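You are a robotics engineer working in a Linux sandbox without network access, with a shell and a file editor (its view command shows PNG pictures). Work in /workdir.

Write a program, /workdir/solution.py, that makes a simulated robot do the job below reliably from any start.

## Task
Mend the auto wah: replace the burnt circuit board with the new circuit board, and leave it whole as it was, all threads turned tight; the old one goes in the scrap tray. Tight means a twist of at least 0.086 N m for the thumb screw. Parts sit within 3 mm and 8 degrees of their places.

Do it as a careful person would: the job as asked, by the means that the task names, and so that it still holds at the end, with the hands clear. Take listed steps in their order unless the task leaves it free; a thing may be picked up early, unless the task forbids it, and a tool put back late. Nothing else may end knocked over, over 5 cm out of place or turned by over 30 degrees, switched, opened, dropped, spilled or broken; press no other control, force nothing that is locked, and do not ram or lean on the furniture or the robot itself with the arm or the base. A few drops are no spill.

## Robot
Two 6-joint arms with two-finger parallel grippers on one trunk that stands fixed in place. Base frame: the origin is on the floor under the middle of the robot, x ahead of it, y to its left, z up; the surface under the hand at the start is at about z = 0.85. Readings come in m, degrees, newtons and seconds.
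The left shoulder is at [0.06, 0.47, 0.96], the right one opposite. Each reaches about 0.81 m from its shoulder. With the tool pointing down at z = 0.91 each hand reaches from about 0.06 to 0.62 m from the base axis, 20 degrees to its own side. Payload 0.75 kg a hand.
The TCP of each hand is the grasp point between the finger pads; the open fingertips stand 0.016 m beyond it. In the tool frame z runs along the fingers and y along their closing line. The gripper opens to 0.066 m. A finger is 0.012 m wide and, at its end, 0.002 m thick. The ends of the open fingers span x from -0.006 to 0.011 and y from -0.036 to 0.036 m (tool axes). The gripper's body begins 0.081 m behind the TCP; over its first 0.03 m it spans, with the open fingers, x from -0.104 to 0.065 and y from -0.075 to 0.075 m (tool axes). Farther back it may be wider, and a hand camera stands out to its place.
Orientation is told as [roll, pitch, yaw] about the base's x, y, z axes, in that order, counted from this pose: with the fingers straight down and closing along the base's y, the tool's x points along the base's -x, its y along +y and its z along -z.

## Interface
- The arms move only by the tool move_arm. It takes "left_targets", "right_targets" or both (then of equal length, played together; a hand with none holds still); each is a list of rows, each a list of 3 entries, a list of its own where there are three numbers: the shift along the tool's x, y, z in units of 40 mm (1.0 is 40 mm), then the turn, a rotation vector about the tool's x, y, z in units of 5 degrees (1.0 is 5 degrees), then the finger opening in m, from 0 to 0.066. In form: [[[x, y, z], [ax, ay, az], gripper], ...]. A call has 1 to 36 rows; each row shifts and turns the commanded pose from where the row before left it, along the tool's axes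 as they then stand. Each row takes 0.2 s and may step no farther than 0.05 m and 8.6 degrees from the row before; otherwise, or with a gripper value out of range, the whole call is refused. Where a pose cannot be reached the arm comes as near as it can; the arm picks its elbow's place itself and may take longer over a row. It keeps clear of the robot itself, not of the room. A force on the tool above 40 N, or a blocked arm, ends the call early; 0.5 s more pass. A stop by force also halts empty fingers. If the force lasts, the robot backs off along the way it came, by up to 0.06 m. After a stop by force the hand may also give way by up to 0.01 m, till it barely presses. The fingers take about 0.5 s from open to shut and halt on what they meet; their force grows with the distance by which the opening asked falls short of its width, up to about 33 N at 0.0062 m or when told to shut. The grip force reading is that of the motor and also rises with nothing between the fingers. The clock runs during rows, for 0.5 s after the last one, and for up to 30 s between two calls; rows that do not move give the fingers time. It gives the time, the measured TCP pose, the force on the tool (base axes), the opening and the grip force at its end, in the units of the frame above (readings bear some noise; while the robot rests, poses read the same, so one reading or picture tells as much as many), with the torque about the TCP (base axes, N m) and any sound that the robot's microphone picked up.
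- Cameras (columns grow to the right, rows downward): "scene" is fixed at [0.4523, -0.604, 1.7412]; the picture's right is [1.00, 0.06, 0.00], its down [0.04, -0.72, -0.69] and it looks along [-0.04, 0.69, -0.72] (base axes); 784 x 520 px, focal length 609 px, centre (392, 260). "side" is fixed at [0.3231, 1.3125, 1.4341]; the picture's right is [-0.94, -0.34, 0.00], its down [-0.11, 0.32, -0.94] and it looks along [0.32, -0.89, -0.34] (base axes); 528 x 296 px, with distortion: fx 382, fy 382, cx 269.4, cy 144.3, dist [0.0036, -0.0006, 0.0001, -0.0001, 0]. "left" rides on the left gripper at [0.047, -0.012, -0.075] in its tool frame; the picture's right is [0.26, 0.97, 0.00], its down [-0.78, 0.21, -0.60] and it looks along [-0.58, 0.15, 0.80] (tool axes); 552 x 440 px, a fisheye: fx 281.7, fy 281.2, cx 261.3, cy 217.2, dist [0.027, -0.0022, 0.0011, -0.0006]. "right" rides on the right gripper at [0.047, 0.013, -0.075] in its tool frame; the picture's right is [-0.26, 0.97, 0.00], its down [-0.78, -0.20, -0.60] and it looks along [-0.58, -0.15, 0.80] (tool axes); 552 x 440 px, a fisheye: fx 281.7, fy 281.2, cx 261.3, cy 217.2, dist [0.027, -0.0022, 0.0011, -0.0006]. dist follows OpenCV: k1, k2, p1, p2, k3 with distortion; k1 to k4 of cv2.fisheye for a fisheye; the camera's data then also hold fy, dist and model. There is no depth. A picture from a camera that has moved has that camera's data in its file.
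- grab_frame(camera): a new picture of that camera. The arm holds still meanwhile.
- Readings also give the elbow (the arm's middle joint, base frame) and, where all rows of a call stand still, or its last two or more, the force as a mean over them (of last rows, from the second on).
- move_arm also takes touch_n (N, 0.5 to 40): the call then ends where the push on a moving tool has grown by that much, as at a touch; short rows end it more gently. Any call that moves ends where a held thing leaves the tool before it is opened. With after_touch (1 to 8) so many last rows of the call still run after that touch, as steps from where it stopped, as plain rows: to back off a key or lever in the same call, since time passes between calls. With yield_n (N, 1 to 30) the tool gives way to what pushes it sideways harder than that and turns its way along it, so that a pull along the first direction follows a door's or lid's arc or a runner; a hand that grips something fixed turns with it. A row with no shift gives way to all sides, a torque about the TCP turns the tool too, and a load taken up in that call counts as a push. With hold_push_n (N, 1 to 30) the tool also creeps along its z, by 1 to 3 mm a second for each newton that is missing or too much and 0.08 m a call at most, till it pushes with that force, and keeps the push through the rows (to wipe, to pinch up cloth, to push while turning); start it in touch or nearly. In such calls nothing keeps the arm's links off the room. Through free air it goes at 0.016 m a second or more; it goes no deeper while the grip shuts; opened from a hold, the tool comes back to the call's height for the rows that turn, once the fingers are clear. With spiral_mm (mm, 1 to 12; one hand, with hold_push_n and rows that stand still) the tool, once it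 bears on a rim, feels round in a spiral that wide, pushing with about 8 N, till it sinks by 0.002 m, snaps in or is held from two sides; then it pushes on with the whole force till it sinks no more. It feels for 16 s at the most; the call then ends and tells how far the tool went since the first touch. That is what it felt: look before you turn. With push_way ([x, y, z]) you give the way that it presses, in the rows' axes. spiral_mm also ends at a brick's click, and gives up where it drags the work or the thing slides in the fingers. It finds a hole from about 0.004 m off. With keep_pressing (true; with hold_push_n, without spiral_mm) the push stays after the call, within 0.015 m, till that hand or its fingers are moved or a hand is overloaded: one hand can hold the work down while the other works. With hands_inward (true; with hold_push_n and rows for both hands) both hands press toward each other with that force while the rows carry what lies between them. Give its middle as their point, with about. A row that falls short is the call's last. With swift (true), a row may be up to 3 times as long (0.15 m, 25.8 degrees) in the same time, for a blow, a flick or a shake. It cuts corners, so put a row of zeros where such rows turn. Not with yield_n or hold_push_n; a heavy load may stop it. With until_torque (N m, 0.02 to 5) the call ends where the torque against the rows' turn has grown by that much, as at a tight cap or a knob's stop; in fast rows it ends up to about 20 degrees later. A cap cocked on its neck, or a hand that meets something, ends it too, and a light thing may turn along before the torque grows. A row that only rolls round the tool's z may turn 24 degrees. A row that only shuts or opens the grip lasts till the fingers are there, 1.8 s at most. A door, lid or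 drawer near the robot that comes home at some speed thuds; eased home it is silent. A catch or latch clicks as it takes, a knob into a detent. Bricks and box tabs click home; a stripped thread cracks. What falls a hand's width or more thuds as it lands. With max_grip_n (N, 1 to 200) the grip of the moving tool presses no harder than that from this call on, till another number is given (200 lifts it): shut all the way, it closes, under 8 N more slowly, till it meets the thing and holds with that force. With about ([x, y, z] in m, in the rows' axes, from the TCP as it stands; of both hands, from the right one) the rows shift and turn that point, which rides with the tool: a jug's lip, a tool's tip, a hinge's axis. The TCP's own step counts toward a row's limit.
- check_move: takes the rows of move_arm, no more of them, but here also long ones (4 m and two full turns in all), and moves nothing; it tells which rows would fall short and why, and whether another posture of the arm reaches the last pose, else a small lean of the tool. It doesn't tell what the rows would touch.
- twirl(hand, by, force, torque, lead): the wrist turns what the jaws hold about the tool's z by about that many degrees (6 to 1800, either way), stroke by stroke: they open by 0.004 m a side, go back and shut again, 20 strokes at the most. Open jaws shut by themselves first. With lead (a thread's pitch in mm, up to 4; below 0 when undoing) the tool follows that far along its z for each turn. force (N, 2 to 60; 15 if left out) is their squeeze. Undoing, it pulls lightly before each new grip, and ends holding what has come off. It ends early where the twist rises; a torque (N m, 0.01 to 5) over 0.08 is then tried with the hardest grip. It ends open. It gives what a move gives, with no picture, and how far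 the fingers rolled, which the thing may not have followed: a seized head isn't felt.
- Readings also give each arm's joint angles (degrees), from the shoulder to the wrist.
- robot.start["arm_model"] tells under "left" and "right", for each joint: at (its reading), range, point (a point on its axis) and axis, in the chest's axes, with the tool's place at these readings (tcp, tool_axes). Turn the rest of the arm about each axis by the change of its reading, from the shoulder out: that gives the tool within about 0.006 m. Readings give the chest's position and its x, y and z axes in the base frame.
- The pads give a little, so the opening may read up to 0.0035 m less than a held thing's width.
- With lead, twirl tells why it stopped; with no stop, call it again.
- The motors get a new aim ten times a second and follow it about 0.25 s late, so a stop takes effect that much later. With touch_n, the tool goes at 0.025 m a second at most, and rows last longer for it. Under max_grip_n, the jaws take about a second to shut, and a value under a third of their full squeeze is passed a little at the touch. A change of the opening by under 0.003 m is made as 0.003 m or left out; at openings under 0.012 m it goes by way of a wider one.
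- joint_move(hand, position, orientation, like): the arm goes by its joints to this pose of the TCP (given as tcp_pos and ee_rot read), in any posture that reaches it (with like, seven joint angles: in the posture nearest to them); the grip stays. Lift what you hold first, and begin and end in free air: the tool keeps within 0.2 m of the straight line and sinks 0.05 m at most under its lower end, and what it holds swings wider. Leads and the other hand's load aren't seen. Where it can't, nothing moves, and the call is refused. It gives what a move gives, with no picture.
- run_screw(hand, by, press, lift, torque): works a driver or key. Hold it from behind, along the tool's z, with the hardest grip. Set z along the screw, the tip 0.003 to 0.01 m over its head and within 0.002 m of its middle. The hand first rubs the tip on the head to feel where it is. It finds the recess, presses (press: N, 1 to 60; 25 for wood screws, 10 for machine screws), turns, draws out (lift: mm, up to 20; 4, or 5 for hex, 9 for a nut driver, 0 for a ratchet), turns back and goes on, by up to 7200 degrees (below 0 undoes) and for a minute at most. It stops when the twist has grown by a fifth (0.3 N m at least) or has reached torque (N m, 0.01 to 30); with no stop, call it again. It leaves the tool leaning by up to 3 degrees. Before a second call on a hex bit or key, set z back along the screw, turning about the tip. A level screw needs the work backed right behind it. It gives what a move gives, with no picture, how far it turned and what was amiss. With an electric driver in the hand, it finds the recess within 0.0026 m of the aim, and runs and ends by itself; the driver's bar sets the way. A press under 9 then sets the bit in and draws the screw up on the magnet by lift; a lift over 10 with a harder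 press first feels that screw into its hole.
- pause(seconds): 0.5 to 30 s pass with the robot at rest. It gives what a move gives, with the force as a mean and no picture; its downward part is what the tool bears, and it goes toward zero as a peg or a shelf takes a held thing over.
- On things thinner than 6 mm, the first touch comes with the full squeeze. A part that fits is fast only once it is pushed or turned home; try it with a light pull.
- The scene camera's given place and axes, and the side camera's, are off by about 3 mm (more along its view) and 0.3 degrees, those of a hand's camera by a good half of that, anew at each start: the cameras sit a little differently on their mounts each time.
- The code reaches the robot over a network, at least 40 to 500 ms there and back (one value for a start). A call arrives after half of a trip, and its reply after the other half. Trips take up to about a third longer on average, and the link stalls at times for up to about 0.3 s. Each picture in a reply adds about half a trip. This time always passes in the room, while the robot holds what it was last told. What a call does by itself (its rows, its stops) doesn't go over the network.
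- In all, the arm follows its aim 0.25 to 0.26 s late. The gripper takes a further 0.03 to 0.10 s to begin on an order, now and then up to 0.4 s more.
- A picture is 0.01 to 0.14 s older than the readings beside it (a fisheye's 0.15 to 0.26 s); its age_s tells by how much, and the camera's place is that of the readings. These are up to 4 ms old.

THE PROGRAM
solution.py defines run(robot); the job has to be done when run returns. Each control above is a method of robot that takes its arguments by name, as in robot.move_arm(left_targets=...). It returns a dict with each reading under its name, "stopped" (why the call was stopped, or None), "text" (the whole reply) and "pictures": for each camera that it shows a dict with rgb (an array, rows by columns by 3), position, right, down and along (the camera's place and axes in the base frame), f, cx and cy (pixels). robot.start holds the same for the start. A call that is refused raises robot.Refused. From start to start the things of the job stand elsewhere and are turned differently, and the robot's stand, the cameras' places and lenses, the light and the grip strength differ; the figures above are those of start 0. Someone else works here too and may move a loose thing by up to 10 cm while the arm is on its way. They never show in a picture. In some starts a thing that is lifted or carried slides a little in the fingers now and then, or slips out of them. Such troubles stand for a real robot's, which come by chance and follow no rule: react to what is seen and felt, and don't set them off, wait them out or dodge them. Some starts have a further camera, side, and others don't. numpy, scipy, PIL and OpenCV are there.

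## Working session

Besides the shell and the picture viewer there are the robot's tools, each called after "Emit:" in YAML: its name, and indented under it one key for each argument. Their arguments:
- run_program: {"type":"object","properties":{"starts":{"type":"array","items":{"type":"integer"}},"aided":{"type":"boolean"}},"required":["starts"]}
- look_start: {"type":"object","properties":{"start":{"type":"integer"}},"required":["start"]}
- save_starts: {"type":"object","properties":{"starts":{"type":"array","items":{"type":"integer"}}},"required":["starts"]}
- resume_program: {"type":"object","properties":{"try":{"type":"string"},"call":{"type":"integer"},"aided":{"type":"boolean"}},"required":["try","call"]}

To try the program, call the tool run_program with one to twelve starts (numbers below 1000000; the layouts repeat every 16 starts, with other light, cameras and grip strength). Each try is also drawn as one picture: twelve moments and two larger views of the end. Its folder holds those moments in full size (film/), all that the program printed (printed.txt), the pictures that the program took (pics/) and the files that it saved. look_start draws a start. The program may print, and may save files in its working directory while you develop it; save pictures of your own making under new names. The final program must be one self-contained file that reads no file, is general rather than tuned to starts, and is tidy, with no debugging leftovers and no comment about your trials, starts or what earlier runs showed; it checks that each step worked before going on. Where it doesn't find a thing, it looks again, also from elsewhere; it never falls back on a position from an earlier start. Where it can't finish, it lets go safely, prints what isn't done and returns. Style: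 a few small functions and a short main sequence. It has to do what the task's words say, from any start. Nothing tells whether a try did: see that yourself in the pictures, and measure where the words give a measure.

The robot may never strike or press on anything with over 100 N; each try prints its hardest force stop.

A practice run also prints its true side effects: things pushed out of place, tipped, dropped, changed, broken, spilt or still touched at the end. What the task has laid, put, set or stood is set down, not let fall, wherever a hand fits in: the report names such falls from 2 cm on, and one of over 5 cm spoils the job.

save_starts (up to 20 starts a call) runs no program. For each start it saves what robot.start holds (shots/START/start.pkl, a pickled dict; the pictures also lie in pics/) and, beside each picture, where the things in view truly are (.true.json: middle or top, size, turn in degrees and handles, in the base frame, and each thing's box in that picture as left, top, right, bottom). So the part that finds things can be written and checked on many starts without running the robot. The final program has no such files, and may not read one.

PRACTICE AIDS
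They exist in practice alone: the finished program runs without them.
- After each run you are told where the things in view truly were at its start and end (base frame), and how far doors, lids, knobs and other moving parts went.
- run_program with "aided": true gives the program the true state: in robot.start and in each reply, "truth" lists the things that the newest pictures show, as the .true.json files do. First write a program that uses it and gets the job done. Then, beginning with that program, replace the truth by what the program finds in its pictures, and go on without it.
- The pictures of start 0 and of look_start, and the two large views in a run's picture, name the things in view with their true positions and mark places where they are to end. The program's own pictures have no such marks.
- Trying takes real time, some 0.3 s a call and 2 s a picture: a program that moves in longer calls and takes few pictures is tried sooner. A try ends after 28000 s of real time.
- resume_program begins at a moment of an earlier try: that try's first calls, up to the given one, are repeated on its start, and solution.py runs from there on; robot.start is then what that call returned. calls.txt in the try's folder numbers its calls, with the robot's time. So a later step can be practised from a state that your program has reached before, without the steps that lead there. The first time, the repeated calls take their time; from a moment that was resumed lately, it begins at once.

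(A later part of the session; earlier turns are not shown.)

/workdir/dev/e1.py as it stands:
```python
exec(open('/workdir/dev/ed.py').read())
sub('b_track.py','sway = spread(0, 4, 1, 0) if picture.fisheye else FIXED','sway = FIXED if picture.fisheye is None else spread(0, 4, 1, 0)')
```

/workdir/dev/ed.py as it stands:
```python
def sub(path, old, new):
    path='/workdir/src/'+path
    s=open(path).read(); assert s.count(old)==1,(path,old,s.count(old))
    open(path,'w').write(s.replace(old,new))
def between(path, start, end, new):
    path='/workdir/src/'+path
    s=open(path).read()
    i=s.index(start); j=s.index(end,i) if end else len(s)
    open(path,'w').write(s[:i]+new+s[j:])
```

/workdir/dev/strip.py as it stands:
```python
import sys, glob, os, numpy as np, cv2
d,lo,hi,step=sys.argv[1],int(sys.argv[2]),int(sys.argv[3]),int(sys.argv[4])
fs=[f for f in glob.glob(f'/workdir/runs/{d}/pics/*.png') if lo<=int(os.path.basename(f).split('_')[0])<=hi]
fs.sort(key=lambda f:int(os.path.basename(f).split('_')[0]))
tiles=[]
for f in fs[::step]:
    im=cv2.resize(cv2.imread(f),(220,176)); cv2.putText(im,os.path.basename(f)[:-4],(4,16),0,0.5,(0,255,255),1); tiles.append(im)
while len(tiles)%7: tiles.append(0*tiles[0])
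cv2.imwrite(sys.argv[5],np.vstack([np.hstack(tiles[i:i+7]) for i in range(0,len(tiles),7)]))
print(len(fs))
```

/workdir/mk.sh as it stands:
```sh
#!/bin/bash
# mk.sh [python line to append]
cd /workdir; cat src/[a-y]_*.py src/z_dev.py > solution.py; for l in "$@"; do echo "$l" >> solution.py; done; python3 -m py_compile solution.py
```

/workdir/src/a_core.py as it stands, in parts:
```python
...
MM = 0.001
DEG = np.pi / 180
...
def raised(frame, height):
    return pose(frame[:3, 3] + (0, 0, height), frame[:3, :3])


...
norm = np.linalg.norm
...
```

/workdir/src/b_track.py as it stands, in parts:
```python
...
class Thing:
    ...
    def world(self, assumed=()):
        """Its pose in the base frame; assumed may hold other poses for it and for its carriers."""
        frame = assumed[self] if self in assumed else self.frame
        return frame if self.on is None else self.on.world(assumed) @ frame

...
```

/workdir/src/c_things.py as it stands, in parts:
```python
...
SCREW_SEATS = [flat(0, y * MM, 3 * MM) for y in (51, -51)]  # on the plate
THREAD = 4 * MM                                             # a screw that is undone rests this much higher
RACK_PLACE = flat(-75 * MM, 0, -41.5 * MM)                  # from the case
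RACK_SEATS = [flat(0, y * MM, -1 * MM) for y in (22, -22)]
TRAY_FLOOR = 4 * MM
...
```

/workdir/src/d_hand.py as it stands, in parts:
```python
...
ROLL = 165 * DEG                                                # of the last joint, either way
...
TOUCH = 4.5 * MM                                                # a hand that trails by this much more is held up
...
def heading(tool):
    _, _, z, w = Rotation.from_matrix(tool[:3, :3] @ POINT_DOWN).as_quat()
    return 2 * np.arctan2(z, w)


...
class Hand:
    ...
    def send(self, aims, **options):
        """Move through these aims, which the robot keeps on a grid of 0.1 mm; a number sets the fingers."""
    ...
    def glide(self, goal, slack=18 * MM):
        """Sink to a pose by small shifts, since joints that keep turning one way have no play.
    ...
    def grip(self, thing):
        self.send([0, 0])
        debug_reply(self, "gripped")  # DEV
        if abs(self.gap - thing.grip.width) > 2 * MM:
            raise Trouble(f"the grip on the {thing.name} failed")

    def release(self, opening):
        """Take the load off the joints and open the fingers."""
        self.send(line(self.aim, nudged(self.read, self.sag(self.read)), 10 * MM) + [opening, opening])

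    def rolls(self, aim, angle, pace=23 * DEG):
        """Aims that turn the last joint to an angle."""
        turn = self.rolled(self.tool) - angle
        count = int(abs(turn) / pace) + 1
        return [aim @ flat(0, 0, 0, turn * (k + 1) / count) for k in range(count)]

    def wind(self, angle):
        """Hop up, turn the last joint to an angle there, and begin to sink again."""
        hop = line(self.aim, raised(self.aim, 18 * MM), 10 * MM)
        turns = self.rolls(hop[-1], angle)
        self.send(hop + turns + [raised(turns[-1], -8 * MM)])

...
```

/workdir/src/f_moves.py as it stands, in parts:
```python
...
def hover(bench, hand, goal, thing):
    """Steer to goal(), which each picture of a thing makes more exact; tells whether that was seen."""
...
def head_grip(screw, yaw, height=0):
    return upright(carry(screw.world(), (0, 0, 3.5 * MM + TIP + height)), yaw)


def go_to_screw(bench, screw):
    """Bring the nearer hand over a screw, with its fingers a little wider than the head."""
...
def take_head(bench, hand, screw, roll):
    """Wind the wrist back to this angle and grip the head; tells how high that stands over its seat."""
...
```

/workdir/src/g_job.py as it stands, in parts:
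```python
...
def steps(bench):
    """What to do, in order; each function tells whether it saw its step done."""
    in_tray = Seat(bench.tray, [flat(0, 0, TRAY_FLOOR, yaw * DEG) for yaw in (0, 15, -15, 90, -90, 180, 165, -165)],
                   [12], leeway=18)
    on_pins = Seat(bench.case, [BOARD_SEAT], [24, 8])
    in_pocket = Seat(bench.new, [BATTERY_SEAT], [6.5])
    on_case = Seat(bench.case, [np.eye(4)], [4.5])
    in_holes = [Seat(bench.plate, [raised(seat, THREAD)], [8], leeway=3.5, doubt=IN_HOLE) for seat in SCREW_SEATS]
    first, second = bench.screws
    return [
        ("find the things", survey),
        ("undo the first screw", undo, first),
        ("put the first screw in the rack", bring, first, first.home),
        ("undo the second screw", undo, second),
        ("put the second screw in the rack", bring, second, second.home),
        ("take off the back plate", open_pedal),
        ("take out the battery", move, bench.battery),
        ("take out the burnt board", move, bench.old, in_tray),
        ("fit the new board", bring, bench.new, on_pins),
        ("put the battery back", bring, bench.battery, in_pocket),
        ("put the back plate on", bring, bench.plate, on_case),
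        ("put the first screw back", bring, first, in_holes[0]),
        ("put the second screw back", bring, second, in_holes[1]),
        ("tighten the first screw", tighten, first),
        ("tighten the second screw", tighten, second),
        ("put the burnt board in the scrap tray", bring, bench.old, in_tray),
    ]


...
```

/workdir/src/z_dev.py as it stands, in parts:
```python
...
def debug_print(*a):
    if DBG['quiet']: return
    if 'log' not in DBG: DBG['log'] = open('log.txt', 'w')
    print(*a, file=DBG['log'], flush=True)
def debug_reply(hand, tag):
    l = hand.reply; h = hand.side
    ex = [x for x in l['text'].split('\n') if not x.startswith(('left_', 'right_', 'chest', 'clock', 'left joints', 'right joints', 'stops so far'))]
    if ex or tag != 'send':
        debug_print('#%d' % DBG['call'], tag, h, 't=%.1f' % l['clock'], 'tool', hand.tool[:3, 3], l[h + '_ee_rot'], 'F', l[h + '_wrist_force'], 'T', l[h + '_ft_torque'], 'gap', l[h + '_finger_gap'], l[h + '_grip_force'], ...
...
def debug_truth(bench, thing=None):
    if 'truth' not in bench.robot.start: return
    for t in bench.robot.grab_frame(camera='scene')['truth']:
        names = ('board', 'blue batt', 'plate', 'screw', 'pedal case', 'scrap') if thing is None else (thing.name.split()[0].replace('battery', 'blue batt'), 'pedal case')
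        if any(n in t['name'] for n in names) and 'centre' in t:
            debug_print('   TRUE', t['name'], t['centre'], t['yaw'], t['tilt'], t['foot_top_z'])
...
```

```bash
cd /workdir && for d in runs/046_*; do echo "-- $d"; grep "EXP True" $d/log.txt | sed -E 's/EXP True [0-9]+ //; s/\[\(\[[0-9.]+, -?[0-9.]+, /z /' | awk '{printf "%s | ", $0} NR%3==0{print ""}' | sed -E 's/ +/ /g; s/gap [0-9.]+ [0-9.]+ ([0-9]+)\.[0-9] \[[^]]*\]/g\1/g; s/[][()]//g' | cut -c1-200; done
```

```text
-- runs/046_start127
v 0 d -0.2 0.8 5.2 g33 z 0.915, 2, -123.0 | v 1 d  0.6 -0.8 -0.3 g7 z 0.911, 0, -153.0 | v 2 d -0.1 -0.8 1.4 g32 z 0.912, 0, 176.0 | 
v 0 d  0.7 -0.9 -0.8 g32 z 0.912, 0, 144.0 | v 1 d -1.1 0.7 2.1 g7 z 0.914, 0, 113.0 | v 2 d  0.4 -0.2 0.6 g33 z 0.914, 0, 81.0 | 
v 0 d 0.5 0.2 5.7 g32 z 0.919, 4, 50.0 | v 1 d  0.1 -0.7 -2.4 g7 z 0.914, 0, 19.0 | v 2 STOP the left hand was stopped: stopped in row 15 left hand: the held thing left the tool; the commande | 
v 0 d -0.5 -0.4 5.6 g32 z 0.92, 1, -36.0 | v 1 d  0.2 -0.2 5.7 g8 z 0.92, 1, -67.0 | v 2 STOP the left hand was stopped: stopped in row 15 left hand: the held thing left the tool; the commande | 
v 0 d -0.3 -0.6 5.  g33 z 0.92, 1, -133.0 | v 1 d  0.1 -8.9 6.4 g3 z 0.917, 2, -133.0 | v 2 d 0. 0.4 0.1 g33 z 0.914, 0, -167.0 | 
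v 0 d  1.3 -0.5 8.2 g33 z 0.922, 1, 178.0 | v 1 d -0.7 0.1 0.9 g15 z 0.921, 86, -164.0 | v 2 d 0.4 0. 6.6 g25  | 
-- runs/046_start31
v 0 d 1.2 1. 5.6 g32 z 0.915, 3, -123.0 | v 1 d  1.3 -0.2 0.9 g4 z 0.913, 1, -156.0 | v 2 d -0.4 -0.1 0.7 g33 z 0.912, 0, 173.0 | 
v 0 d 0.3 0.6 1.7 g32 z 0.915, 1, 143.0 | v 1 d  0.3 -2.2 -1.9 g7 z 0.913, 0, 113.0 | v 2 d 0.1 0.8 2.7 g32 z 0.916, 1, 81.0 | 
v 0 d -0.1 -0.4 2.5 g32 z 0.916, 3, 50.0 | v 1 d  0.5 0. -1.8 g7 z 0.916, 1, 18.0 | v 2 d -0.4 0.8 0.5 g32 z 0.915, 0, -32.0 | 
v 0 d -0.4 0.2 7.1 g33 z 0.921, 1, -61.0 | v 1 d  0.8 -0.7 6.  g8 z 0.921, 1, -92.0 | v 2 d  0. -0.2 8.3 g33 z 0.922, 1, -129.0 | 
v 0 d  0.7 -0.6 2.7 g33 z 0.921, 1, -168.0 | v 1 d  1.3 -1. 4.8 g8 z 0.923, 3, 161.0 | v 2 d -0.1 0.9 3.5 g33 z 0.918, 1, 156.0 | 
v 0 d -0.3 0.4 0.9 g32 z 0.915, 1, 125.0 | v 1 STOP the left hand was stopped: stopped in row 10 left hand: the held thing left the tool; the commande | v 2 d -1.6 -0.1 3.  g33 z 0.917, 1, 98.0 | 
v 0 d -0.1 -0.6 3.8 g33 z 0.918, 1, 67.0 | v 1 d 0.6 0.1 0.  g6 z 0.918, 2, 37.0 | v 2 STOP the left hand was stopped: stopped in row 10 left hand: the held thing left the tool; the commande | 
-- runs/046_start47
v 0 d 0.2 0.2 1.  g32 z 0.91, 0, -120.0 | v 1 d -0.1 -0.9 0.1 g6 z 0.912, 0, -151.0 | v 2 d 0.4 0.3 0.6 g33 z 0.912, 0, 180.0 | 
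v 0 d -0.1 0.7 1.8 g33 z 0.914, 1, 147.0 | v 1 d 0.4 0.6 0.9 g7 z 0.913, 0, 117.0 | v 2 d -0.1 0.7 1.5 g32 z 0.916, 1, 86.0 | 
v 0 d -0.4 0. 1.7 g33 z 0.915, 3, 54.0 | v 1 d 0.7 0.1 3.5 g5 z 0.917, 0, 23.0 | v 2 d 0.7 0.4 0.7 g32 z 0.917, 1, -7.0 | 
v 0 d -0.6 0.1 9.2 g33 z 0.923, 2, -40.0 | v 1 d -0.8 -0.2 1.5 g2 z 0.914, 0, -43.0 | v 2 d -0.1 0.5 1.1 g32 z 0.915, 0, -73.0 | 
v 0 d  0.3 -0.1 0.7 g33 z 0.914, 0, -105.0 | v 1 d  1.1 -0.5 2.4 g5 z 0.917, 4, -134.0 | v 2 STOP the left hand was stopped: stopped in row 15 left hand: the held thing left the tool; the commande | 
v 0 d  0.7 -0.9 3.3 g33 z 0.918, 2, 174.0 | v 1 d -0.1 0.7 4.7 g5 z 0.914, 0, 176.0 | v 2 d 0. 0.6 3.8 g33 z 0.918, 1, 151.0 | 
v 0 d  0.1 1.3 -0.2 g32 z 0.914, 1, 117.0 | v 1 d 0.2 0.1 2.5 g6 z 0.917, 0, 85.0 | v 2 d 0.2 0.4 3.7 g32 z 0.918, 0, 55.0 | 
v 0 d -0.3 -0.4 3.6 g33 z 0.918, 0, 26.0 | v 1 d  0.9 -0.8 4.1 g6 z 0.914, 0, 26.0 | v 2 STOP the left hand was stopped: stopped in row 15 left hand: the held thing left the tool; the commande | 
-- runs/046_start77
v 0 d 0. 0.9 0.7 g32 z 0.91, 0, -120.0 | v 1 d  0.4 0.5 -0.1 g7 z 0.911, 0, -151.0 | v 2 d -0.6 0. 0.4 g33 z 0.912, 0, 180.0 | 
v 0 d -0.3 -0.5 2.4 g33 z 0.914, 1, 149.0 | v 1 d -0.1 0.2 0.4 g5 z 0.913, 0, 117.0 | v 2 d 0.5 0.6 1.  g32 z 0.914, 0, 85.0 | 
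v 0 d 0.8 0.5 1.2 g32 z 0.915, 1, 55.0 | v 1 d 0. 0.6 0.4 g7 z 0.914, 0, 24.0 | v 2 d 0.1 0.1 2.4 g33 z 0.916, 1, -6.0 | 
v 0 d -0.3 0.2 2.8 g32 z 0.917, 0, -37.0 | v 1 d  0.2 -0.4 2.7 g4 z 0.917, 1, -65.0 | v 2 d  0.3 -0.9 4.5 g32 z 0.919, 1, -96.0 | 
v 0 d  0.2 -0.7 5.5 g33 z 0.92, 1, -126.0 | v 1 STOP the left hand was stopped: stopped in row 15 left hand: the held thing left the tool; the commande | v 2 d  0. -0.4 -4.6 g32 z 0.917, 0, -159.0 | 
v 0 d -0.3 -0.3 3.1 g33 z 0.917, 0, 172.0 | v 1 d 0.2 0.1 0.  g5 z 0.916, 2, 147.0 | v 2 d -0.3 -0.1 0.  g33 z 0.914, 1, 118.0 | 
v 0 d -0.7 -0.3 0.4 g33 z 0.915, 0, 83.0 | v 1 d 0. 0.2 2.6 g7 z 0.917, 1, 53.0 | v 2 d -0.4 1.1 1.3 g33 z 0.915, 2, -117.0 | 
v 0 d 0.3 0. 2.2 g33 z 0.916, 1, -151.0 | v 1 d -0.4 1. 1.2 g6 z 0.917, 2, -179.0 | v 2 d -0.4 0. -1.8 g33 z 0.914, 1, 150.0 | 
-- runs/046_start93
v 0 d -0.9 -0.1 1.2 g32 z 0.911, 0, -121.0 | v 1 d 0.7 0.1 1.4 g5 z 0.911, 0, -152.0 | v 2 d 0.3 0.4 0.6 g32 z 0.912, 0, 176.0 | 
v 0 d -0.1 0.2 1.1 g32 z 0.912, 0, 146.0 | v 1 d -0.2 0. 0.4 g6 z 0.913, 0, 115.0 | v 2 d 0.5 0.4 0.9 g32 z 0.914, 0, 83.0 | 
v 0 d -0.5 0.8 0.6 g33 z 0.914, 1, 54.0 | v 1 d -0.6 -0.3 -0.1 g6 z 0.914, 0, 24.0 | v 2 d -0.2 0.1 1.9 g33 z 0.916, 1, -7.0 | 
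v 0 d 1. 0.3 3.3 g33 z 0.917, 0, -30.0 | v 1 d -0.1 -0.3 2.4 g5 z 0.916, 0, -60.0 | v 2 d -0.1 0.9 2.5 g33 z 0.916, 1, -90.0 | 
v 0 d  0.2 -0.4 5.7 g32 z 0.92, 1, -122.0 | v 1 STOP the left hand was stopped: stopped in row 15 left hand: the held thing left the tool; the commande | v 2 d 0.1 0.1 2.  g33 z 0.916, 1, -136.0 | 
v 0 d  0.1 -0.6 6.3 g33 z 0.921, 0, -174.0 | v 1 d  0.1 -0.5 4.  g4 z 0.914, 0, -172.0 | v 2 d -0.1 -0.1 3.  g33 z 0.917, 1, 158.0 | 
v 0 d -0.2 -0.4 1.7 g32 z 0.915, 0, 124.0 | v 1 d -0.5 0.8 0.3 g5 z 0.914, 0, 95.0 | v 2 d 0.6 0.6 2.8 g32 z 0.917, 1, 65.0 | 
v 0 d -0.6 -0.3 2.  g33 z 0.916, 0, 34.0 | v 1 d -0.7 1.3 5.4 g6 z 0.919, 1, 4.0 | v 2 STOP the left hand was stopped: stopped in row 10 left hand: the held thing left the tool; the commande | 
-- runs/046_start95
v 0 d 0.6 1.4 4.1 g32 z 0.914, 2, -122.0 | v 1 d  0.5 -0.3 3.5 g5 z 0.914, 2, -152.0 | v 2 d 0. 1.2 1.  g33 z 0.912, 0, 179.0 | 
v 0 d -0.9 1.8 8.5 g33 z 0.92, 4, 144.0 | v 1 d 1.3 0.1 3.3 g5 z 0.916, 2, 116.0 | v 2 d -0.2 0.4 0.6 g32 z 0.914, 0, 85.0 | 
v 0 d  0.2 -0.2 1.6 g33 z 0.915, 1, 54.0 | v 1 d  1.4 -1.5 6.8 g5 z 0.921, 2, 24.0 | v 2 d 0.1 0.4 3.6 g33 z 0.919, 0, -7.0 | 
v 0 d -0.1 0.5 7.6 g33 z 0.922, 1, -38.0 | v 1 d  0.3 -0.3 3.7 g6 z 0.918, 0, -69.0 | v 2 d -0.1 -0.4 5.7 g33 z 0.92, 1, -99.0 | 
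v 0 d 0.5 0.4 2.5 g33 z 0.917, 4, -179.0 | v 1 d  0.3 -0.4 2.8 g5 z 0.921, 1, 149.0 | v 2 d 0.1 0.2 0.9 g32 z 0.916, 0, 122.0 | 
v 0 d  0.1 0.2 -8.5 g32 z 0.914, 0, -27.0 | v 1 d  0.7 -1.5 4.1 g6 z 0.92, 2, -58.0 | v 2 STOP the left hand was stopped: stopped in row 15 left hand: the held thing left the tool; the commande | 
v 0 d  0.1 -3.2 0.4 g32 z 0.918, 2, 101.0 | v 1 d -0.1 0.2 0.  g4 z 0.914, 1, 75.0 | v 2 d -0.3 -0.1 0.  g33 z 0.914, 0, 45.0 | 
v 0 d -0.1 -0.1 -0.1 g33 z 0.914, 0, 21.0 | v 1 d -0.2 0.4 3.2 g6 z 0.917, 0, -10.0 | v 2 d 0. 0.8 5.8 g33 z 0.92, 0, -40.0 | 
```

```bash
cd /workdir && cat > solution.py <<'E'
import numpy as np
def show(tag, r):
    print(tag, r['left_tcp_pos'], r['left_ee_rot'], 'J', r['left_joint angles'], 'F', r['left_wrist_force'], (r['stopped'] or '')[:80])
def run(robot):
    show('start', robot.start)
    show('open', robot.move_arm(left_targets=[[[0, 0, 0], [0, 0, 0], 0.03]] * 3))
    for k in range(5):
        show('row %d' % k, robot.move_arm(left_targets=[[[0, 0, 0], [0, 0, -4.4], 0.03]] * 3))
    show('back', robot.move_arm(left_targets=[[[0, 0, 0], [0, 0, 4.4], 0.03]] * 15))
    show('shut', robot.move_arm(left_targets=[[[0, 0, 0], [0, 0, 0], 0]] * 2))
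    for k in range(10):
        show('row %d' % k, robot.move_arm(left_targets=[[[0, 0, 0], [0, 0, -1.0], 0]] * 2))
E
```

```text
(no output)
```

Emit:
resume_program:
  try: "043_start127"
  call: 253
  aided: true

```text
start 127: the program ran to its end; ended at 382 s after 18 calls; force stops 0; side effects: wah screw1 is still touched; picture: runs/047_start127/film.png
truly, at the start (base frame, m): new circuit board middle [0.342, -0.089, 0.859], turned -95.0 degrees; back plate middle [0.41, 0.07, 0.912], turned -90.0 degrees; thumb screw middle [0.41, 0.121, 0.91], turned -90.0 degrees; thumb screw middle [0.41, 0.019, 0.91], turned -90.0 degrees; wah scrap top [0.465, -0.144, 0.854], turned -86.0 degrees; wah pedal case middle [0.41, 0.07, 0.883], turned -90.0 degrees; scrap tray middle [0.465, -0.144, 0.864], turned -86.0 degrees; test button middle [0.664, 0.162, 0.887], slid to -0.0 (shut 0.0, open 0.004); guitar pick middle [0.596, 0.377, 0.851], turned 21.0 degrees; tip tinner tin lid middle [0.64, 0.33, 0.865], turned -90.0 degrees; nine-volt battery middle [0.65, 0.03, 0.874], turned -98.0 degrees; nine-volt battery middle [0.635, -0.065, 0.874], turned -117.0 degrees; tip tinner tin middle [0.64, 0.33, 0.857], turned -90.0 degrees; battery tester middle [0.68, 0.14, 0.865], turned -90.0 degrees
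truly, at the end (base frame, m): new circuit board middle [0.342, -0.089, 0.859], turned -95.0 degrees; back plate middle [0.409, 0.071, 0.912], turned -90.0 degrees; thumb screw middle [0.335, 0.091, 0.865], turned 28.0 degrees; thumb screw middle [0.409, 0.02, 0.918], turned 122.0 degrees; wah scrap top [0.465, -0.144, 0.854], turned -86.0 degrees; wah pedal case middle [0.41, 0.07, 0.883], turned -90.0 degrees; scrap tray middle [0.465, -0.144, 0.864], turned -86.0 degrees; nine-volt battery middle [0.65, 0.03, 0.874], turned -98.0 degrees; nine-volt battery middle [0.635, -0.065, 0.874], turned -117.0 degrees; nine-volt battery middle [0.695, -0.005, 0.874], turned -56.0 degrees; test button middle [0.664, 0.162, 0.887], slid to -0.0 (shut 0.0, open 0.004); battery tester middle [0.68, 0.14, 0.865], turned -90.0 degrees; spare pickup middle [0.669, -0.168, 0.859], turned -70.0 degrees; tip tinner tin lid middle [0.64, 0.33, 0.865], turned -90.0 degrees; tip tinner tin middle [0.64, 0.33, 0.857], turned -90.0 degrees; guitar pick middle [0.596, 0.377, 0.851], turned 21.0 degrees
truly, parts that move: test button slides from 0 (shut) to 4 (open) mm: -0 at the start, -0 to -0 on the way, -0 at the end
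start [0.4079, 0.0168, 0.9334] [1.9, 0.9, 143.9] J [51.9, 49.7, 0.0, 35.6, 1.6, 93.2, -164.1] F [15.4, -20.4, 2.6] 
open [0.4074, 0.0174, 0.9331] [1.9, 0.9, 143.8] J [51.9, 49.4, 0.0, 36.3, 1.6, 92.9, -164.3] F [16.0, -20.0, 3.5] 
row 0 [0.4073, 0.0169, 0.9333] [1.8, -1.5, -150.7] J [51.9, 49.3, 0.0, 36.4, 1.7, 92.8, -98.7] F [7.9, -10.9, -0.9] 
row 1 [0.407, 0.0167, 0.935] [-0.7, -2.3, -84.6] J [51.9, 49.3, 0.0, 36.1, 1.8, 93.1, -32.7] F [13.3, -17.8, 2.1] 
row 2 [0.4077, 0.0166, 0.9353] [-2.4, -0.6, -18.7] J [51.9, 49.3, 0.0, 36.1, 1.7, 92.9, 33.2] F [10.5, -12.1, 0.9] 
row 3 [0.4068, 0.0168, 0.9362] [-1.3, 2.0, 47.1] J [51.9, 49.2, 0.0, 36.0, 1.8, 93.2, 99.1] F [-1.9, 3.3, -4.0] 
row 4 [0.407, 0.0163, 0.9361] [1.3, 2.1, 113.4] J [51.9, 49.2, 0.0, 36.1, 1.8, 93.0, 165.4] F [2.8, -2.7, -1.3] 
back [0.4071, 0.0167, 0.9341] [2.2, 1.1, 144.1] J [51.9, 49.2, 0.0, 36.5, 1.8, 92.7, -163.9] F [12.2, -14.1, 1.6] 
shut [0.407, 0.0178, 0.9356] [2.2, 0.9, 143.8] J [51.8, 49.1, 0.0, 36.4, 1.9, 93.0, -164.3] F [-3.5, 4.9, -0.2] 
row 0 [0.4071, 0.0177, 0.9359] [2.3, 0.5, 153.6] J [51.9, 49.1, 0.0, 36.3, 1.9, 93.0, -154.5] F [3.4, -2.4, -1.1] 
row 1 [0.407, 0.0172, 0.9357] [2.5, 0.3, 163.4] J [51.9, 49.1, 0.0, 36.4, 1.9, 92.8, -144.7] F [13.3, -16.5, 1.6] 
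row 2 [0.407, 0.0172, 0.9358] [2.5, -0.1, 173.5] J [51.9, 49.1, 0.0, 36.4, 1.9, 92.8, -134.5] F [10.2, -13.2, 0.9] 
row 3 [0.4074, 0.0169, 0.9349] [2.5, -0.6, -176.7] J [51.9, 49.0, 0.0, 36.6, 1.9, 92.6, -124.8] F [13.6, -17.1, 1.3] 
row 4 [0.4072, 0.0171, 0.9346] [2.4, -1.0, -166.7] J [51.9, 48.9, 0.0, 37.0, 1.8, 92.4, -114.7] F [16.1, -21.5, 3.2] 
row 5 [0.4068, 0.017, 0.9346] [2.2, -1.4, -156.6] J [51.9, 48.8, 0.0, 37.0, 1.8, 92.4, -104.6] F [4.2, -6.1, -0.2] 
row 6 [0.4068, 0.0168, 0.9355] [2.0, -1.7, -146.8] J [51.9, 48.8, 0.0, 36.9, 1.9, 92.5, -94.8] F [10.9, -13.8, 0.8] 
row 7 [0.4069, 0.0168, 0.9352] [1.7, -2.0, -136.6] J [51.9, 48.8, 0.0, 37.1, 1.8, 92.2, -84.6] F [15.3, -20.4, 3.7] 
row 8 [0.4069, 0.0168, 0.9353] [1.4, -2.3, -126.8] J [51.9, 48.7, 0.0, 37.2, 1.8, 92.2, -74.8] F [-1.4, 1.1, -5.8] 
row 9 [0.4068, 0.0172, 0.9382] [1.0, -2.4, -116.5] J [52.0, 48.7, 0.0, 36.6, 1.7, 92.8, -64.5] F [-0.6, 2.1, -2.6]
```

```bash
cd /workdir && cat > dev/exp_undo.py <<'E'
def undo(bench, screw):
    global REACH
    hand = go_to_screw(bench, screw)
    def true():
        return [(round((x['centre'][2] - 0.91) / MM), x['tilt']) for x in bench.robot.grab_frame(camera=hand.side)['truth'] if x['name'] == 'thumb screw' and norm(np.subtract(x['centre'][:2], z0[:2])) < 0.03]
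    for k in range(28):
        v = k % 4
        REACH = 0.586 if v == 3 else 0.598
        try:
            hand.wind(-ROLL)
            if not hover(bench, hand, lambda: head_grip(screw, heading(hand.tool), 11 * MM), screw):
                debug_truth(bench, screw); debug_print('EXP unseen'); break
            hand.glide(head_grip(screw, heading(hand.tool)))
            hand.send([0, 0])
            z0, tool, J = hand.read[:3, 3], hand.tool, hand.joints[3] / DEG
            low = raised(hand.aim, -[0, 3, 6, 0][v] * MM)
            hand.send([low] + hand.rolls(low, ROLL))
            d = ((hand.read[:3, 3] - z0) / MM).round(1)
            t = true()
            back = hand.glide(raised(hand.tool, tool[2, 3] + 0.7 * MM - hand.tool[2, 3]), 1.5 * TOUCH)
            debug_print('EXP', k, 'v', v, 'dz', d[2], 'J4 %.0f' % J, t, 'back', back, round((hand.read[2, 3] - z0[2]) / MM, 1))
        except Trouble as e:
            debug_print('EXP', k, 'v', v, 'STOP', str(e)[27:60])
        hand.release(screw.grip.opening)
    return True
def steps(bench):
    def far(bench):
        return undo(bench, min(bench.screws, key=lambda s: abs(s.world()[1, 3])))
    return [("find the things", survey), ("undo", far)]
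E
./mk.sh "$(cat dev/exp_undo.py)"
```

```text
(no output)
```

Emit:
run_program:
  starts: [127,95,31,77,93,47]
  aided: true

```text
start 127: the program ran to its end; ended at 517 s after 358 calls; force stops 0; side effects: none; picture: runs/048_start127/film.png
truly, at the start (base frame, m): new circuit board middle [0.342, -0.089, 0.859], turned -95.0 degrees; back plate middle [0.41, 0.07, 0.912], turned -90.0 degrees; thumb screw middle [0.41, 0.121, 0.91], turned -90.0 degrees; thumb screw middle [0.41, 0.019, 0.91], turned -90.0 degrees; wah scrap top [0.465, -0.144, 0.854], turned -86.0 degrees; wah pedal case middle [0.41, 0.07, 0.883], turned -90.0 degrees; scrap tray middle [0.465, -0.144, 0.864], turned -86.0 degrees; test button middle [0.664, 0.162, 0.887], slid to -0.0 (shut 0.0, open 0.004); guitar pick middle [0.596, 0.377, 0.851], turned 21.0 degrees; tip tinner tin lid middle [0.64, 0.33, 0.865], turned -90.0 degrees; nine-volt battery middle [0.65, 0.03, 0.874], turned -98.0 degrees; nine-volt battery middle [0.635, -0.065, 0.874], turned -117.0 degrees; tip tinner tin middle [0.64, 0.33, 0.857], turned -90.0 degrees; battery tester middle [0.68, 0.14, 0.865], turned -90.0 degrees
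truly, at the end (base frame, m): new circuit board middle [0.342, -0.089, 0.859], turned -95.0 degrees; back plate middle [0.41, 0.07, 0.912], turned -90.0 degrees; thumb screw middle [0.409, 0.121, 0.91], turned -90.0 degrees; thumb screw middle [0.41, 0.019, 0.914], turned 161.0 degrees; wah scrap top [0.465, -0.144, 0.854], turned -86.0 degrees; guitar pick middle [0.596, 0.377, 0.851], turned 21.0 degrees; guitar pick middle [0.612, 0.43, 0.851], turned -16.0 degrees; scrap tray middle [0.465, -0.144, 0.864], turned -86.0 degrees; tip tinner tin lid middle [0.64, 0.33, 0.865], turned -90.0 degrees; wah pedal case middle [0.41, 0.07, 0.883], turned -90.0 degrees; tip tinner tin middle [0.64, 0.33, 0.857], turned -90.0 degrees; old tone pot middle [0.674, 0.42, 0.875], turned -90.0 degrees; jack socket middle [0.676, 0.48, 0.883], turned -90.0 degrees; soldering jig middle [0.68, 0.45, 0.865], turned -90.0 degrees
truly, parts that move: test button slides from 0 (shut) to 4 (open) mm: -0 at the start, -0 to -0 on the way, -0 at the end
The auto wah is mended.

start 95: the program ran to its end; ended at 477 s after 355 calls; force stops 0; side effects: none; picture: runs/048_start95/film.png
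truly, at the start (base frame, m): new circuit board middle [0.342, -0.089, 0.859], turned -95.0 degrees; back plate middle [0.41, 0.07, 0.912], turned -90.0 degrees; thumb screw middle [0.41, 0.121, 0.91], turned -90.0 degrees; thumb screw middle [0.41, 0.019, 0.91], turned -90.0 degrees; wah scrap top [0.465, -0.144, 0.854], turned -86.0 degrees; wah pedal case middle [0.41, 0.07, 0.883], turned -90.0 degrees; scrap tray middle [0.465, -0.144, 0.864], turned -86.0 degrees; nine-volt battery middle [0.635, -0.065, 0.874], turned -117.0 degrees; test button middle [0.664, 0.162, 0.887], slid to -0.0 (shut 0.0, open 0.004)
truly, at the end (base frame, m): new circuit board middle [0.342, -0.089, 0.859], turned -95.0 degrees; back plate middle [0.41, 0.07, 0.912], turned -90.0 degrees; thumb screw middle [0.41, 0.121, 0.91], turned -90.0 degrees; thumb screw middle [0.409, 0.019, 0.914], turned 49.0 degrees; wah scrap top [0.465, -0.144, 0.854], turned -86.0 degrees; guitar pick middle [0.596, 0.377, 0.851], turned 21.0 degrees; guitar pick middle [0.612, 0.43, 0.851], turned -16.0 degrees; scrap tray middle [0.465, -0.144, 0.864], turned -86.0 degrees; tip tinner tin lid middle [0.64, 0.33, 0.865], turned -90.0 degrees; tip tinner tin middle [0.64, 0.33, 0.857], turned -90.0 degrees; wah pedal case middle [0.41, 0.07, 0.883], turned -90.0 degrees; old tone pot middle [0.674, 0.42, 0.875], turned -90.0 degrees; jack socket middle [0.677, 0.48, 0.883], turned -90.0 degrees; soldering jig middle [0.68, 0.45, 0.865], turned -90.0 degrees
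truly, parts that move: test button slides from 0 (shut) to 4 (open) mm: -0 at the start, -0 to -0 on the way, -0 at the end
The auto wah is mended.

start 31: the program ran to its end; ended at 495 s after 370 calls; force stops 0; side effects: none; picture: runs/048_start31/film.png
truly, at the start (base frame, m): new circuit board middle [0.342, -0.089, 0.859], turned -95.0 degrees; back plate middle [0.41, 0.07, 0.912], turned -90.0 degrees; thumb screw middle [0.41, 0.121, 0.91], turned -90.0 degrees; thumb screw middle [0.41, 0.019, 0.91], turned -90.0 degrees; wah scrap top [0.465, -0.144, 0.854], turned -86.0 degrees; wah pedal case middle [0.41, 0.07, 0.883], turned -90.0 degrees; scrap tray middle [0.465, -0.144, 0.864], turned -86.0 degrees; nine-volt battery middle [0.635, -0.065, 0.874], turned -117.0 degrees; test button middle [0.664, 0.162, 0.887], slid to -0.0 (shut 0.0, open 0.004); nine-volt battery middle [0.65, 0.03, 0.874], turned -98.0 degrees
truly, at the end (base frame, m): new circuit board middle [0.342, -0.089, 0.859], turned -95.0 degrees; back plate middle [0.41, 0.07, 0.912], turned -89.0 degrees; thumb screw middle [0.41, 0.121, 0.91], turned -89.0 degrees; thumb screw middle [0.411, 0.018, 0.914], turned -25.0 degrees; wah scrap top [0.465, -0.144, 0.854], turned -86.0 degrees; guitar pick middle [0.596, 0.377, 0.851], turned 21.0 degrees; guitar pick middle [0.612, 0.43, 0.851], turned -16.0 degrees; scrap tray middle [0.465, -0.144, 0.864], turned -86.0 degrees; tip tinner tin lid middle [0.64, 0.33, 0.865], turned -90.0 degrees; tip tinner tin middle [0.64, 0.33, 0.857], turned -90.0 degrees; wah pedal case middle [0.41, 0.07, 0.883], turned -90.0 degrees; old tone pot middle [0.674, 0.42, 0.875], turned -90.0 degrees; jack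 socket middle [0.676, 0.48, 0.883], turned -90.0 degrees; soldering jig middle [0.68, 0.45, 0.865], turned -90.0 degrees
truly, parts that move: test button slides from 0 (shut) to 4 (open) mm: -0 at the start, -0 to -0 on the way, -0 at the end
The auto wah is mended.

start 77: the program ran to its end; ended at 560 s after 346 calls; force stops 0; side effects: none; picture: runs/048_start77/film.png
truly, at the start (base frame, m): new circuit board middle [0.334, -0.168, 0.859], turned 92.0 degrees; back plate middle [0.41, -0.03, 0.912], turned -90.0 degrees; thumb screw middle [0.41, 0.021, 0.91], turned -90.0 degrees; thumb screw middle [0.41, -0.081, 0.91], turned -90.0 degrees; wah scrap top [0.497, -0.212, 0.854], turned -78.0 degrees; wah pedal case middle [0.41, -0.03, 0.883], turned -90.0 degrees; scrap tray middle [0.497, -0.212, 0.864], turned -78.0 degrees; nine-volt battery middle [0.635, -0.165, 0.874], turned -117.0 degrees; nine-volt battery middle [0.65, -0.07, 0.874], turned -98.0 degrees; test button middle [0.664, 0.062, 0.887], slid to -0.0 (shut 0.0, open 0.004); nine-volt battery middle [0.695, -0.105, 0.874], turned -56.0 degrees; guitar pick middle [0.596, 0.277, 0.851], turned 21.0 degrees; spare pickup middle [0.669, -0.268, 0.859], turned -70.0 degrees
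truly, at the end (base frame, m): new circuit board middle [0.334, -0.168, 0.859], turned 92.0 degrees; back plate middle [0.411, -0.031, 0.912], turned -90.0 degrees; thumb screw middle [0.411, 0.021, 0.914], turned 17.0 degrees; thumb screw middle [0.41, -0.081, 0.91], turned -90.0 degrees; wah scrap top [0.497, -0.212, 0.854], turned -78.0 degrees; scrap tray middle [0.497, -0.212, 0.864], turned -78.0 degrees; guitar pick middle [0.612, 0.33, 0.851], turned -16.0 degrees; guitar pick middle [0.596, 0.277, 0.851], turned 21.0 degrees; jack socket middle [0.676, 0.38, 0.883], turned -90.0 degrees; old tone pot middle [0.674, 0.32, 0.875], turned -90.0 degrees; soldering jig middle [0.68, 0.35, 0.865], turned -90.0 degrees; tip tinner tin lid middle [0.64, 0.23, 0.865], turned -90.0 degrees; tip tinner tin middle [0.64, 0.23, 0.857], turned -90.0 degrees
truly, parts that move: test button slides from 0 (shut) to 4 (open) mm: -0 at the start, -0 to -0 on the way, -0 at the end
The auto wah is mended.

start 93: the program ran to its end; ended at 534 s after 361 calls; force stops 0; side effects: none; picture: runs/048_start93/film.png
truly, at the start (base frame, m): new circuit board middle [0.334, -0.168, 0.859], turned 92.0 degrees; back plate middle [0.41, -0.03, 0.912], turned -90.0 degrees; thumb screw middle [0.41, 0.021, 0.91], turned -90.0 degrees; thumb screw middle [0.41, -0.081, 0.91], turned -90.0 degrees; wah scrap top [0.497, -0.212, 0.854], turned -78.0 degrees; wah pedal case middle [0.41, -0.03, 0.883], turned -90.0 degrees; scrap tray middle [0.497, -0.212, 0.864], turned -78.0 degrees; nine-volt battery middle [0.635, -0.165, 0.874], turned -117.0 degrees; test button middle [0.664, 0.062, 0.887], slid to -0.0 (shut 0.0, open 0.004); nine-volt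 battery middle [0.65, -0.07, 0.874], turned -98.0 degrees
truly, at the end (base frame, m): new circuit board middle [0.334, -0.168, 0.859], turned 92.0 degrees; back plate middle [0.409, -0.029, 0.912], turned -90.0 degrees; thumb screw middle [0.41, 0.021, 0.914], turned 155.0 degrees; thumb screw middle [0.409, -0.08, 0.91], turned -90.0 degrees; wah scrap top [0.497, -0.212, 0.854], turned -78.0 degrees; scrap tray middle [0.497, -0.212, 0.864], turned -78.0 degrees; guitar pick middle [0.612, 0.33, 0.851], turned -16.0 degrees; guitar pick middle [0.596, 0.277, 0.851], turned 21.0 degrees; jack socket middle [0.676, 0.38, 0.883], turned -90.0 degrees; old tone pot middle [0.674, 0.32, 0.875], turned -90.0 degrees; soldering jig middle [0.68, 0.35, 0.865], turned -90.0 degrees; tip tinner tin lid middle [0.64, 0.23, 0.865], turned -90.0 degrees; tip tinner tin middle [0.64, 0.23, 0.857], turned -90.0 degrees
truly, parts that move: test button slides from 0 (shut) to 4 (open) mm: -0 at the start, -0 to -0 on the way, -0 at the end
The auto wah is mended.

start 47: the program ran to its end; ended at 493 s after 363 calls; force stops 0; side effects: none; picture: runs/048_start47/film.png
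truly, at the start (base frame, m): new circuit board middle [0.342, -0.089, 0.859], turned -95.0 degrees; back plate middle [0.41, 0.07, 0.912], turned -90.0 degrees; thumb screw middle [0.41, 0.121, 0.91], turned -90.0 degrees; thumb screw middle [0.41, 0.019, 0.91], turned -90.0 degrees; wah scrap top [0.465, -0.144, 0.854], turned -86.0 degrees; wah pedal case middle [0.41, 0.07, 0.883], turned -90.0 degrees; scrap tray middle [0.465, -0.144, 0.864], turned -86.0 degrees; test button middle [0.664, 0.162, 0.887], slid to -0.0 (shut 0.0, open 0.004); nine-volt battery middle [0.635, -0.065, 0.874], turned -117.0 degrees; nine-volt battery middle [0.65, 0.03, 0.874], turned -98.0 degrees; guitar pick middle [0.596, 0.377, 0.851], turned 21.0 degrees; tip tinner tin lid middle [0.64, 0.33, 0.865], turned -90.0 degrees
truly, at the end (base frame, m): new circuit board middle [0.342, -0.089, 0.859], turned -95.0 degrees; back plate middle [0.409, 0.071, 0.912], turned -90.0 degrees; thumb screw middle [0.409, 0.019, 0.914], turned -97.0 degrees; wah scrap top [0.465, -0.144, 0.854], turned -86.0 degrees; guitar pick middle [0.596, 0.377, 0.851], turned 21.0 degrees; guitar pick middle [0.612, 0.43, 0.851], turned -16.0 degrees; scrap tray middle [0.465, -0.144, 0.864], turned -86.0 degrees; tip tinner tin lid middle [0.64, 0.33, 0.865], turned -90.0 degrees; tip tinner tin middle [0.64, 0.33, 0.857], turned -90.0 degrees; wah pedal case middle [0.409, 0.07, 0.883], turned -90.0 degrees; old tone pot middle [0.674, 0.42, 0.875], turned -90.0 degrees; jack socket middle [0.677, 0.48, 0.883], turned -90.0 degrees; soldering jig middle [0.68, 0.45, 0.865], turned -90.0 degrees
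truly, parts that move: test button slides from 0 (shut) to 4 (open) mm: -0 at the start, -0 to -0 on the way, -0 at the end
The auto wah is mended.
```

```bash
cd /workdir && python3 - <<'E'
import glob,re,numpy as np,collections
R=collections.defaultdict(list)
for f in sorted(glob.glob('runs/048_*/log.txt')):
    for l in open(f):
        if l.startswith('EXP'):
            p=l.split()
            if 'STOP' in l or 'unseen' in l: print(f[5:18],l.strip()); continue
            R[int(p[3]),int(p[1])>=6].append((float(p[5]),float(p[7]),p[-2]=='True',float(p[-1])))
for k in sorted(R):
    a=np.array(R[k],float); print('v',k[0],'free' if k[1] else 'thr ',len(a),'dz mean %.1f'%a[:,0].mean(),'top',np.sort(a[:,0])[::-1][:6],'min',a[:,0].min(),'J4 %.0f'%a[:,1].mean(),'back ok %.2f'%a[:,2].mean(),'after top',np.sort(a[:,3])[::-1][:4])
E
```

```text
048_start127/ EXP 25 v 1 STOP stopped in row 16 (left hand): th
048_start31/l EXP 8 v 0 STOP stopped in row 11 (left hand): th
048_start31/l EXP 14 v 2 STOP stopped in row 7 (left hand): the
048_start47/l EXP 26 v 2 STOP stopped in row 1 (left hand): the
048_start95/l EXP 17 v 1 STOP stopped in row 16 (left hand): th
048_start95/l EXP 21 v 1 STOP stopped in row 16 (left hand): th
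048_start95/l EXP 24 v 0 STOP stopped in row 16 (left hand): th
v 0 thr  12 dz mean 1.1 top [2.7 1.4 1.4 1.4 1.3 1.2] min 0.4 J4 34 back ok 1.00 after top [1.4 1.4 1.4 1.3]
v 0 free 28 dz mean 2.6 top [7.3 6.9 6.3 6.3 5.6 5.4] min -1.8 J4 34 back ok 0.86 after top [4.6 2.8 2.3 2.2]
v 1 thr  12 dz mean 1.0 top [3.4 3.2 0.7 0.7 0.6 0.5] min 0.3 J4 35 back ok 1.00 after top [1.1 0.7 0.7 0.7]
v 1 free 27 dz mean 2.0 top [6.2 5.  4.6 4.3 4.2 4.1] min -0.5 J4 34 back ok 1.00 after top [1.3 1.2 1.1 1. ]
v 2 thr  6 dz mean 0.2 top [ 0.5  0.4  0.3  0.2  0.  -0.1] min -0.1 J4 35 back ok 1.00 after top [0.5 0.4 0.3 0.2]
v 2 free 34 dz mean 0.9 top [4.4 3.5 3.1 2.8 2.8 2.7] min -1.8 J4 35 back ok 1.00 after top [1.4 1.1 1.1 1.1]
v 3 thr  6 dz mean 1.6 top [2.9 1.8 1.6 1.3 1.2 0.8] min 0.8 J4 43 back ok 1.00 after top [1.3 1.2 1.  1. ]
v 3 free 36 dz mean 1.7 top [5.  4.5 4.2 4.2 4.  3.8] min 0.0 J4 43 back ok 0.97 after top [3.1 1.2 1.2 1.1]
```

```bash
cd /workdir && for f in runs/048_*/log.txt; do grep -B4 -A2 "STOP" $f | grep -E "send|STOP|EXP" | cut -c1-330; done | head -40; echo; grep -h "held thing left" runs/03[0-7]*/log.txt | grep -v TROUBLE | awk '{print $0}' | cut -c1-160 | head -20
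```

```text
EXP 24 v 0 dz 6.9 J4 34 [(11, 1)] back True 1.0
#329 send left t=473.6 tool [0.3986 0.0111 0.9352] [0.2, 1.6, 94.5] F [-7.7, 11.1, -3.0] T [-0.06, -0.11, 0.07] gap 0.0 24.1 stopped in row 16 (left hand): the held thing left the tool; the commanded pose is now the measured one
EXP 25 v 1 STOP stopped in row 16 (left hand): th
#110 send left t=156.1 tool [0.4152 0.0119 0.9496] [-3.4, -2.4, -6.4] F [-2.3, 4.0, -1.3] T [0.16, 0.19, 0.01] gap 0.0 23.9 stopped in row 11 (left hand): the held thing left the tool; the commanded pose is now the measured one
EXP 8 v 0 STOP stopped in row 11 (left hand): th
EXP 13 v 1 dz 4.2 J4 35 [(9, 1)] back True -0.7
#188 send left t=257.4 tool [0.4191 0.0253 0.9284] [2.0, -1.5, -113.9] F [8.2, -10.4, 4.2] T [0.26, 0.05, -0.04] gap 0.0 22.0 stopped in row 7 (left hand): the held thing left the tool; the commanded pose is now the measured one
EXP 14 v 2 STOP stopped in row 7 (left hand): the
EXP 25 v 1 dz 6.2 J4 36 [(11, 1)] back True -0.4
#344 send left t=466.4 tool [0.4091 0.0036 0.9352] [-0.8, 5.0, 111.0] F [-5.2, 7.6, -2.9] T [-0.26, -0.09, -0.02] gap 0.0 25.8 stopped in row 1 (left hand): the held thing left the tool; the commanded pose is now the measured one
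EXP 26 v 2 STOP stopped in row 1 (left hand): the
#232 send left t=308.5 tool [0.401  0.0096 0.9367] [-0.1, 2.5, 77.3] F [8.0, -11.4, 2.9] T [-0.01, 0.03, -0.01] gap 0.0 22.8 stopped in row 16 (left hand): the held thing left the tool; the commanded pose is now the measured one
EXP 17 v 1 STOP stopped in row 16 (left hand): th
#281 send left t=374.8 tool [0.3991 0.0059 0.9326] [0.0, 1.9, 103.1] F [-11.2, 14.4, -3.9] T [-0.22, -0.08, 0.03] gap 0.0 25.8 stopped in row 16 (left hand): the held thing left the tool; the commanded pose is now the measured one
EXP 21 v 1 STOP stopped in row 16 (left hand): th
#313 send left t=420.5 tool [0.3986 0.0098 0.9369] [0.5, 1.5, 85.6] F [-2.6, 4.1, -0.6] T [0.11, 0.03, 0.03] gap 0.0 23.7 stopped in row 16 (left hand): the held thing left the tool; the commanded pose is now the measured one
EXP 24 v 0 STOP stopped in row 16 (left hand): th

#373 send right t=484.2 tool [ 0.3996 -0.0225  0.9424] [2.9, -7.1, -1.8] F [-1.5, -3.3, -0.2] T [-0.06, 0.14, 0.02] gap 0.0 24.1 stopped in row 9 (right hand): 
#509 send left t=743.1 tool [ 0.3394 -0.0626  0.9058] [0.3, 12.8, 103.6] F [1.0, -1.7, 0.8] T [0.14, -0.05, 0.0] gap 0.0 26.2 stopped in row 1 (left hand): the 
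#1000 send left t=1338.6 tool [0.4058 0.0147 0.9748] [-1.4, -12.0, 2.5] F [-0.4, 1.0, 0.8] T [0.11, 0.25, 0.05] gap 0.0 25.7 stopped in row 2 (left hand): the h
#375 send left t=488.5 tool [0.415  0.1065 0.9739] [3.7, 0.0, -3.6] F [2.1, -4.0, 2.1] T [0.24, 0.05, 0.02] gap 0.0 26.0 stopped in row 5 (left hand): the held 
#345 send left t=411.6 tool [0.3631 0.2205 0.9775] [0.5, -0.8, 7.2] F [-1.2, -0.5, 0.0] T [-0.06, 0.07, 0.01] gap 0.0 26.0 stopped in row 5 (left hand): the hel
#659 send left t=730.4 tool [0.3687 0.295  0.9108] [0.2, -0.5, 5.2] F [1.3, -0.9, 0.3] T [0.17, 0.25, 0.04] gap 0.0 23.2 stopped in row 3 (left hand): the held 
#521 send right t=631.2 tool [ 0.2723 -0.2784  0.9628] [-3.5, -10.2, -113.1] F [1.3, 1.5, 0.5] T [-0.12, 0.2, 0.02] gap 0.0 26.0 stopped in row 7 (right hand): 
#1035 send left t=1567.1 tool [0.4603 0.3988 0.9116] [-0.7, 0.4, 97.2] F [-0.1, 0.6, -0.3] T [0.09, -0.03, 0.0] gap 0.0 25.7 stopped in row 1 (left hand): the h
```

```bash
cd /workdir && python3 - <<'E'
exec(open('/workdir/dev/ed.py').read())
sub('f_moves.py','''def undo(bench, screw):
    """Turn a screw back until it has risen out of its thread."""
    hand, heights = go_to_screw(bench, screw), []
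    while len(heights) < 14:
        heights.append(take_head(bench, hand, screw, -ROLL))
        hand.send(hand.rolls(hand.aim, ROLL))
        debug_reply(hand, "turned %.1f" % (heights[-1] / MM))  # DEV
        hand.release(screw.grip.opening)
        if len(heights) >= 8 and min(heights[-4:]) > THREAD / 2:
            return True
''','''def undo(bench, screw, heights):
    """Turn a screw back until it is just out of its thread; heights keeps where it stood before each stroke."""
    hand, rise = go_to_screw(bench, screw), PITCH * ROLL / np.pi
    while len(heights) < 14:
        height = take_head(bench, hand, screw, -ROLL)
        level, low = hand.tool[2, 3] + rise, raised(hand.aim, -5 * MM)
        hand.send([low, *hand.rolls(low, ROLL)])
        debug_reply(hand, "turned %.1f" % (height / MM))  # DEV
        heights.append(height)
        hand.glide(raised(hand.tool, level - hand.tool[2, 3]), 1.5 * TOUCH)     # an outstretched arm drifts up
        hand.release(screw.grip.opening)
        seen = np.mean(heights[-3:]) - min(heights[0], 0) + 2 * rise
        if min(seen, len(heights) * rise) > THREAD:
            return True
''')
sub('g_job.py','undo, first),','undo, first, []),')
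sub('g_job.py','undo, second),','undo, second, []),')
sub('c_things.py','''THREAD = 4 * MM                                             # a screw that is undone rests this much higher
''','''THREAD = 4 * MM                                             # a screw that is undone rests this much higher
PITCH = 0.7 * MM
''')
E
./mk.sh; for s in 122 125 130; do echo "== $s"; awk '{if (prev=="move_arm" && $4=="pause") {getline n; split(n,a," "); if (a[4]!="grab_frame") print $0}; prev=$4}' runs/043_start$s/calls.txt; done; python3 dev/strip.py 043_start125 640 1120 2 dev/c.png
```

```text
== 122
264 427.6 s pause
== 125
866 1000.6 s pause
== 130
505 648.8 s pause
63
```

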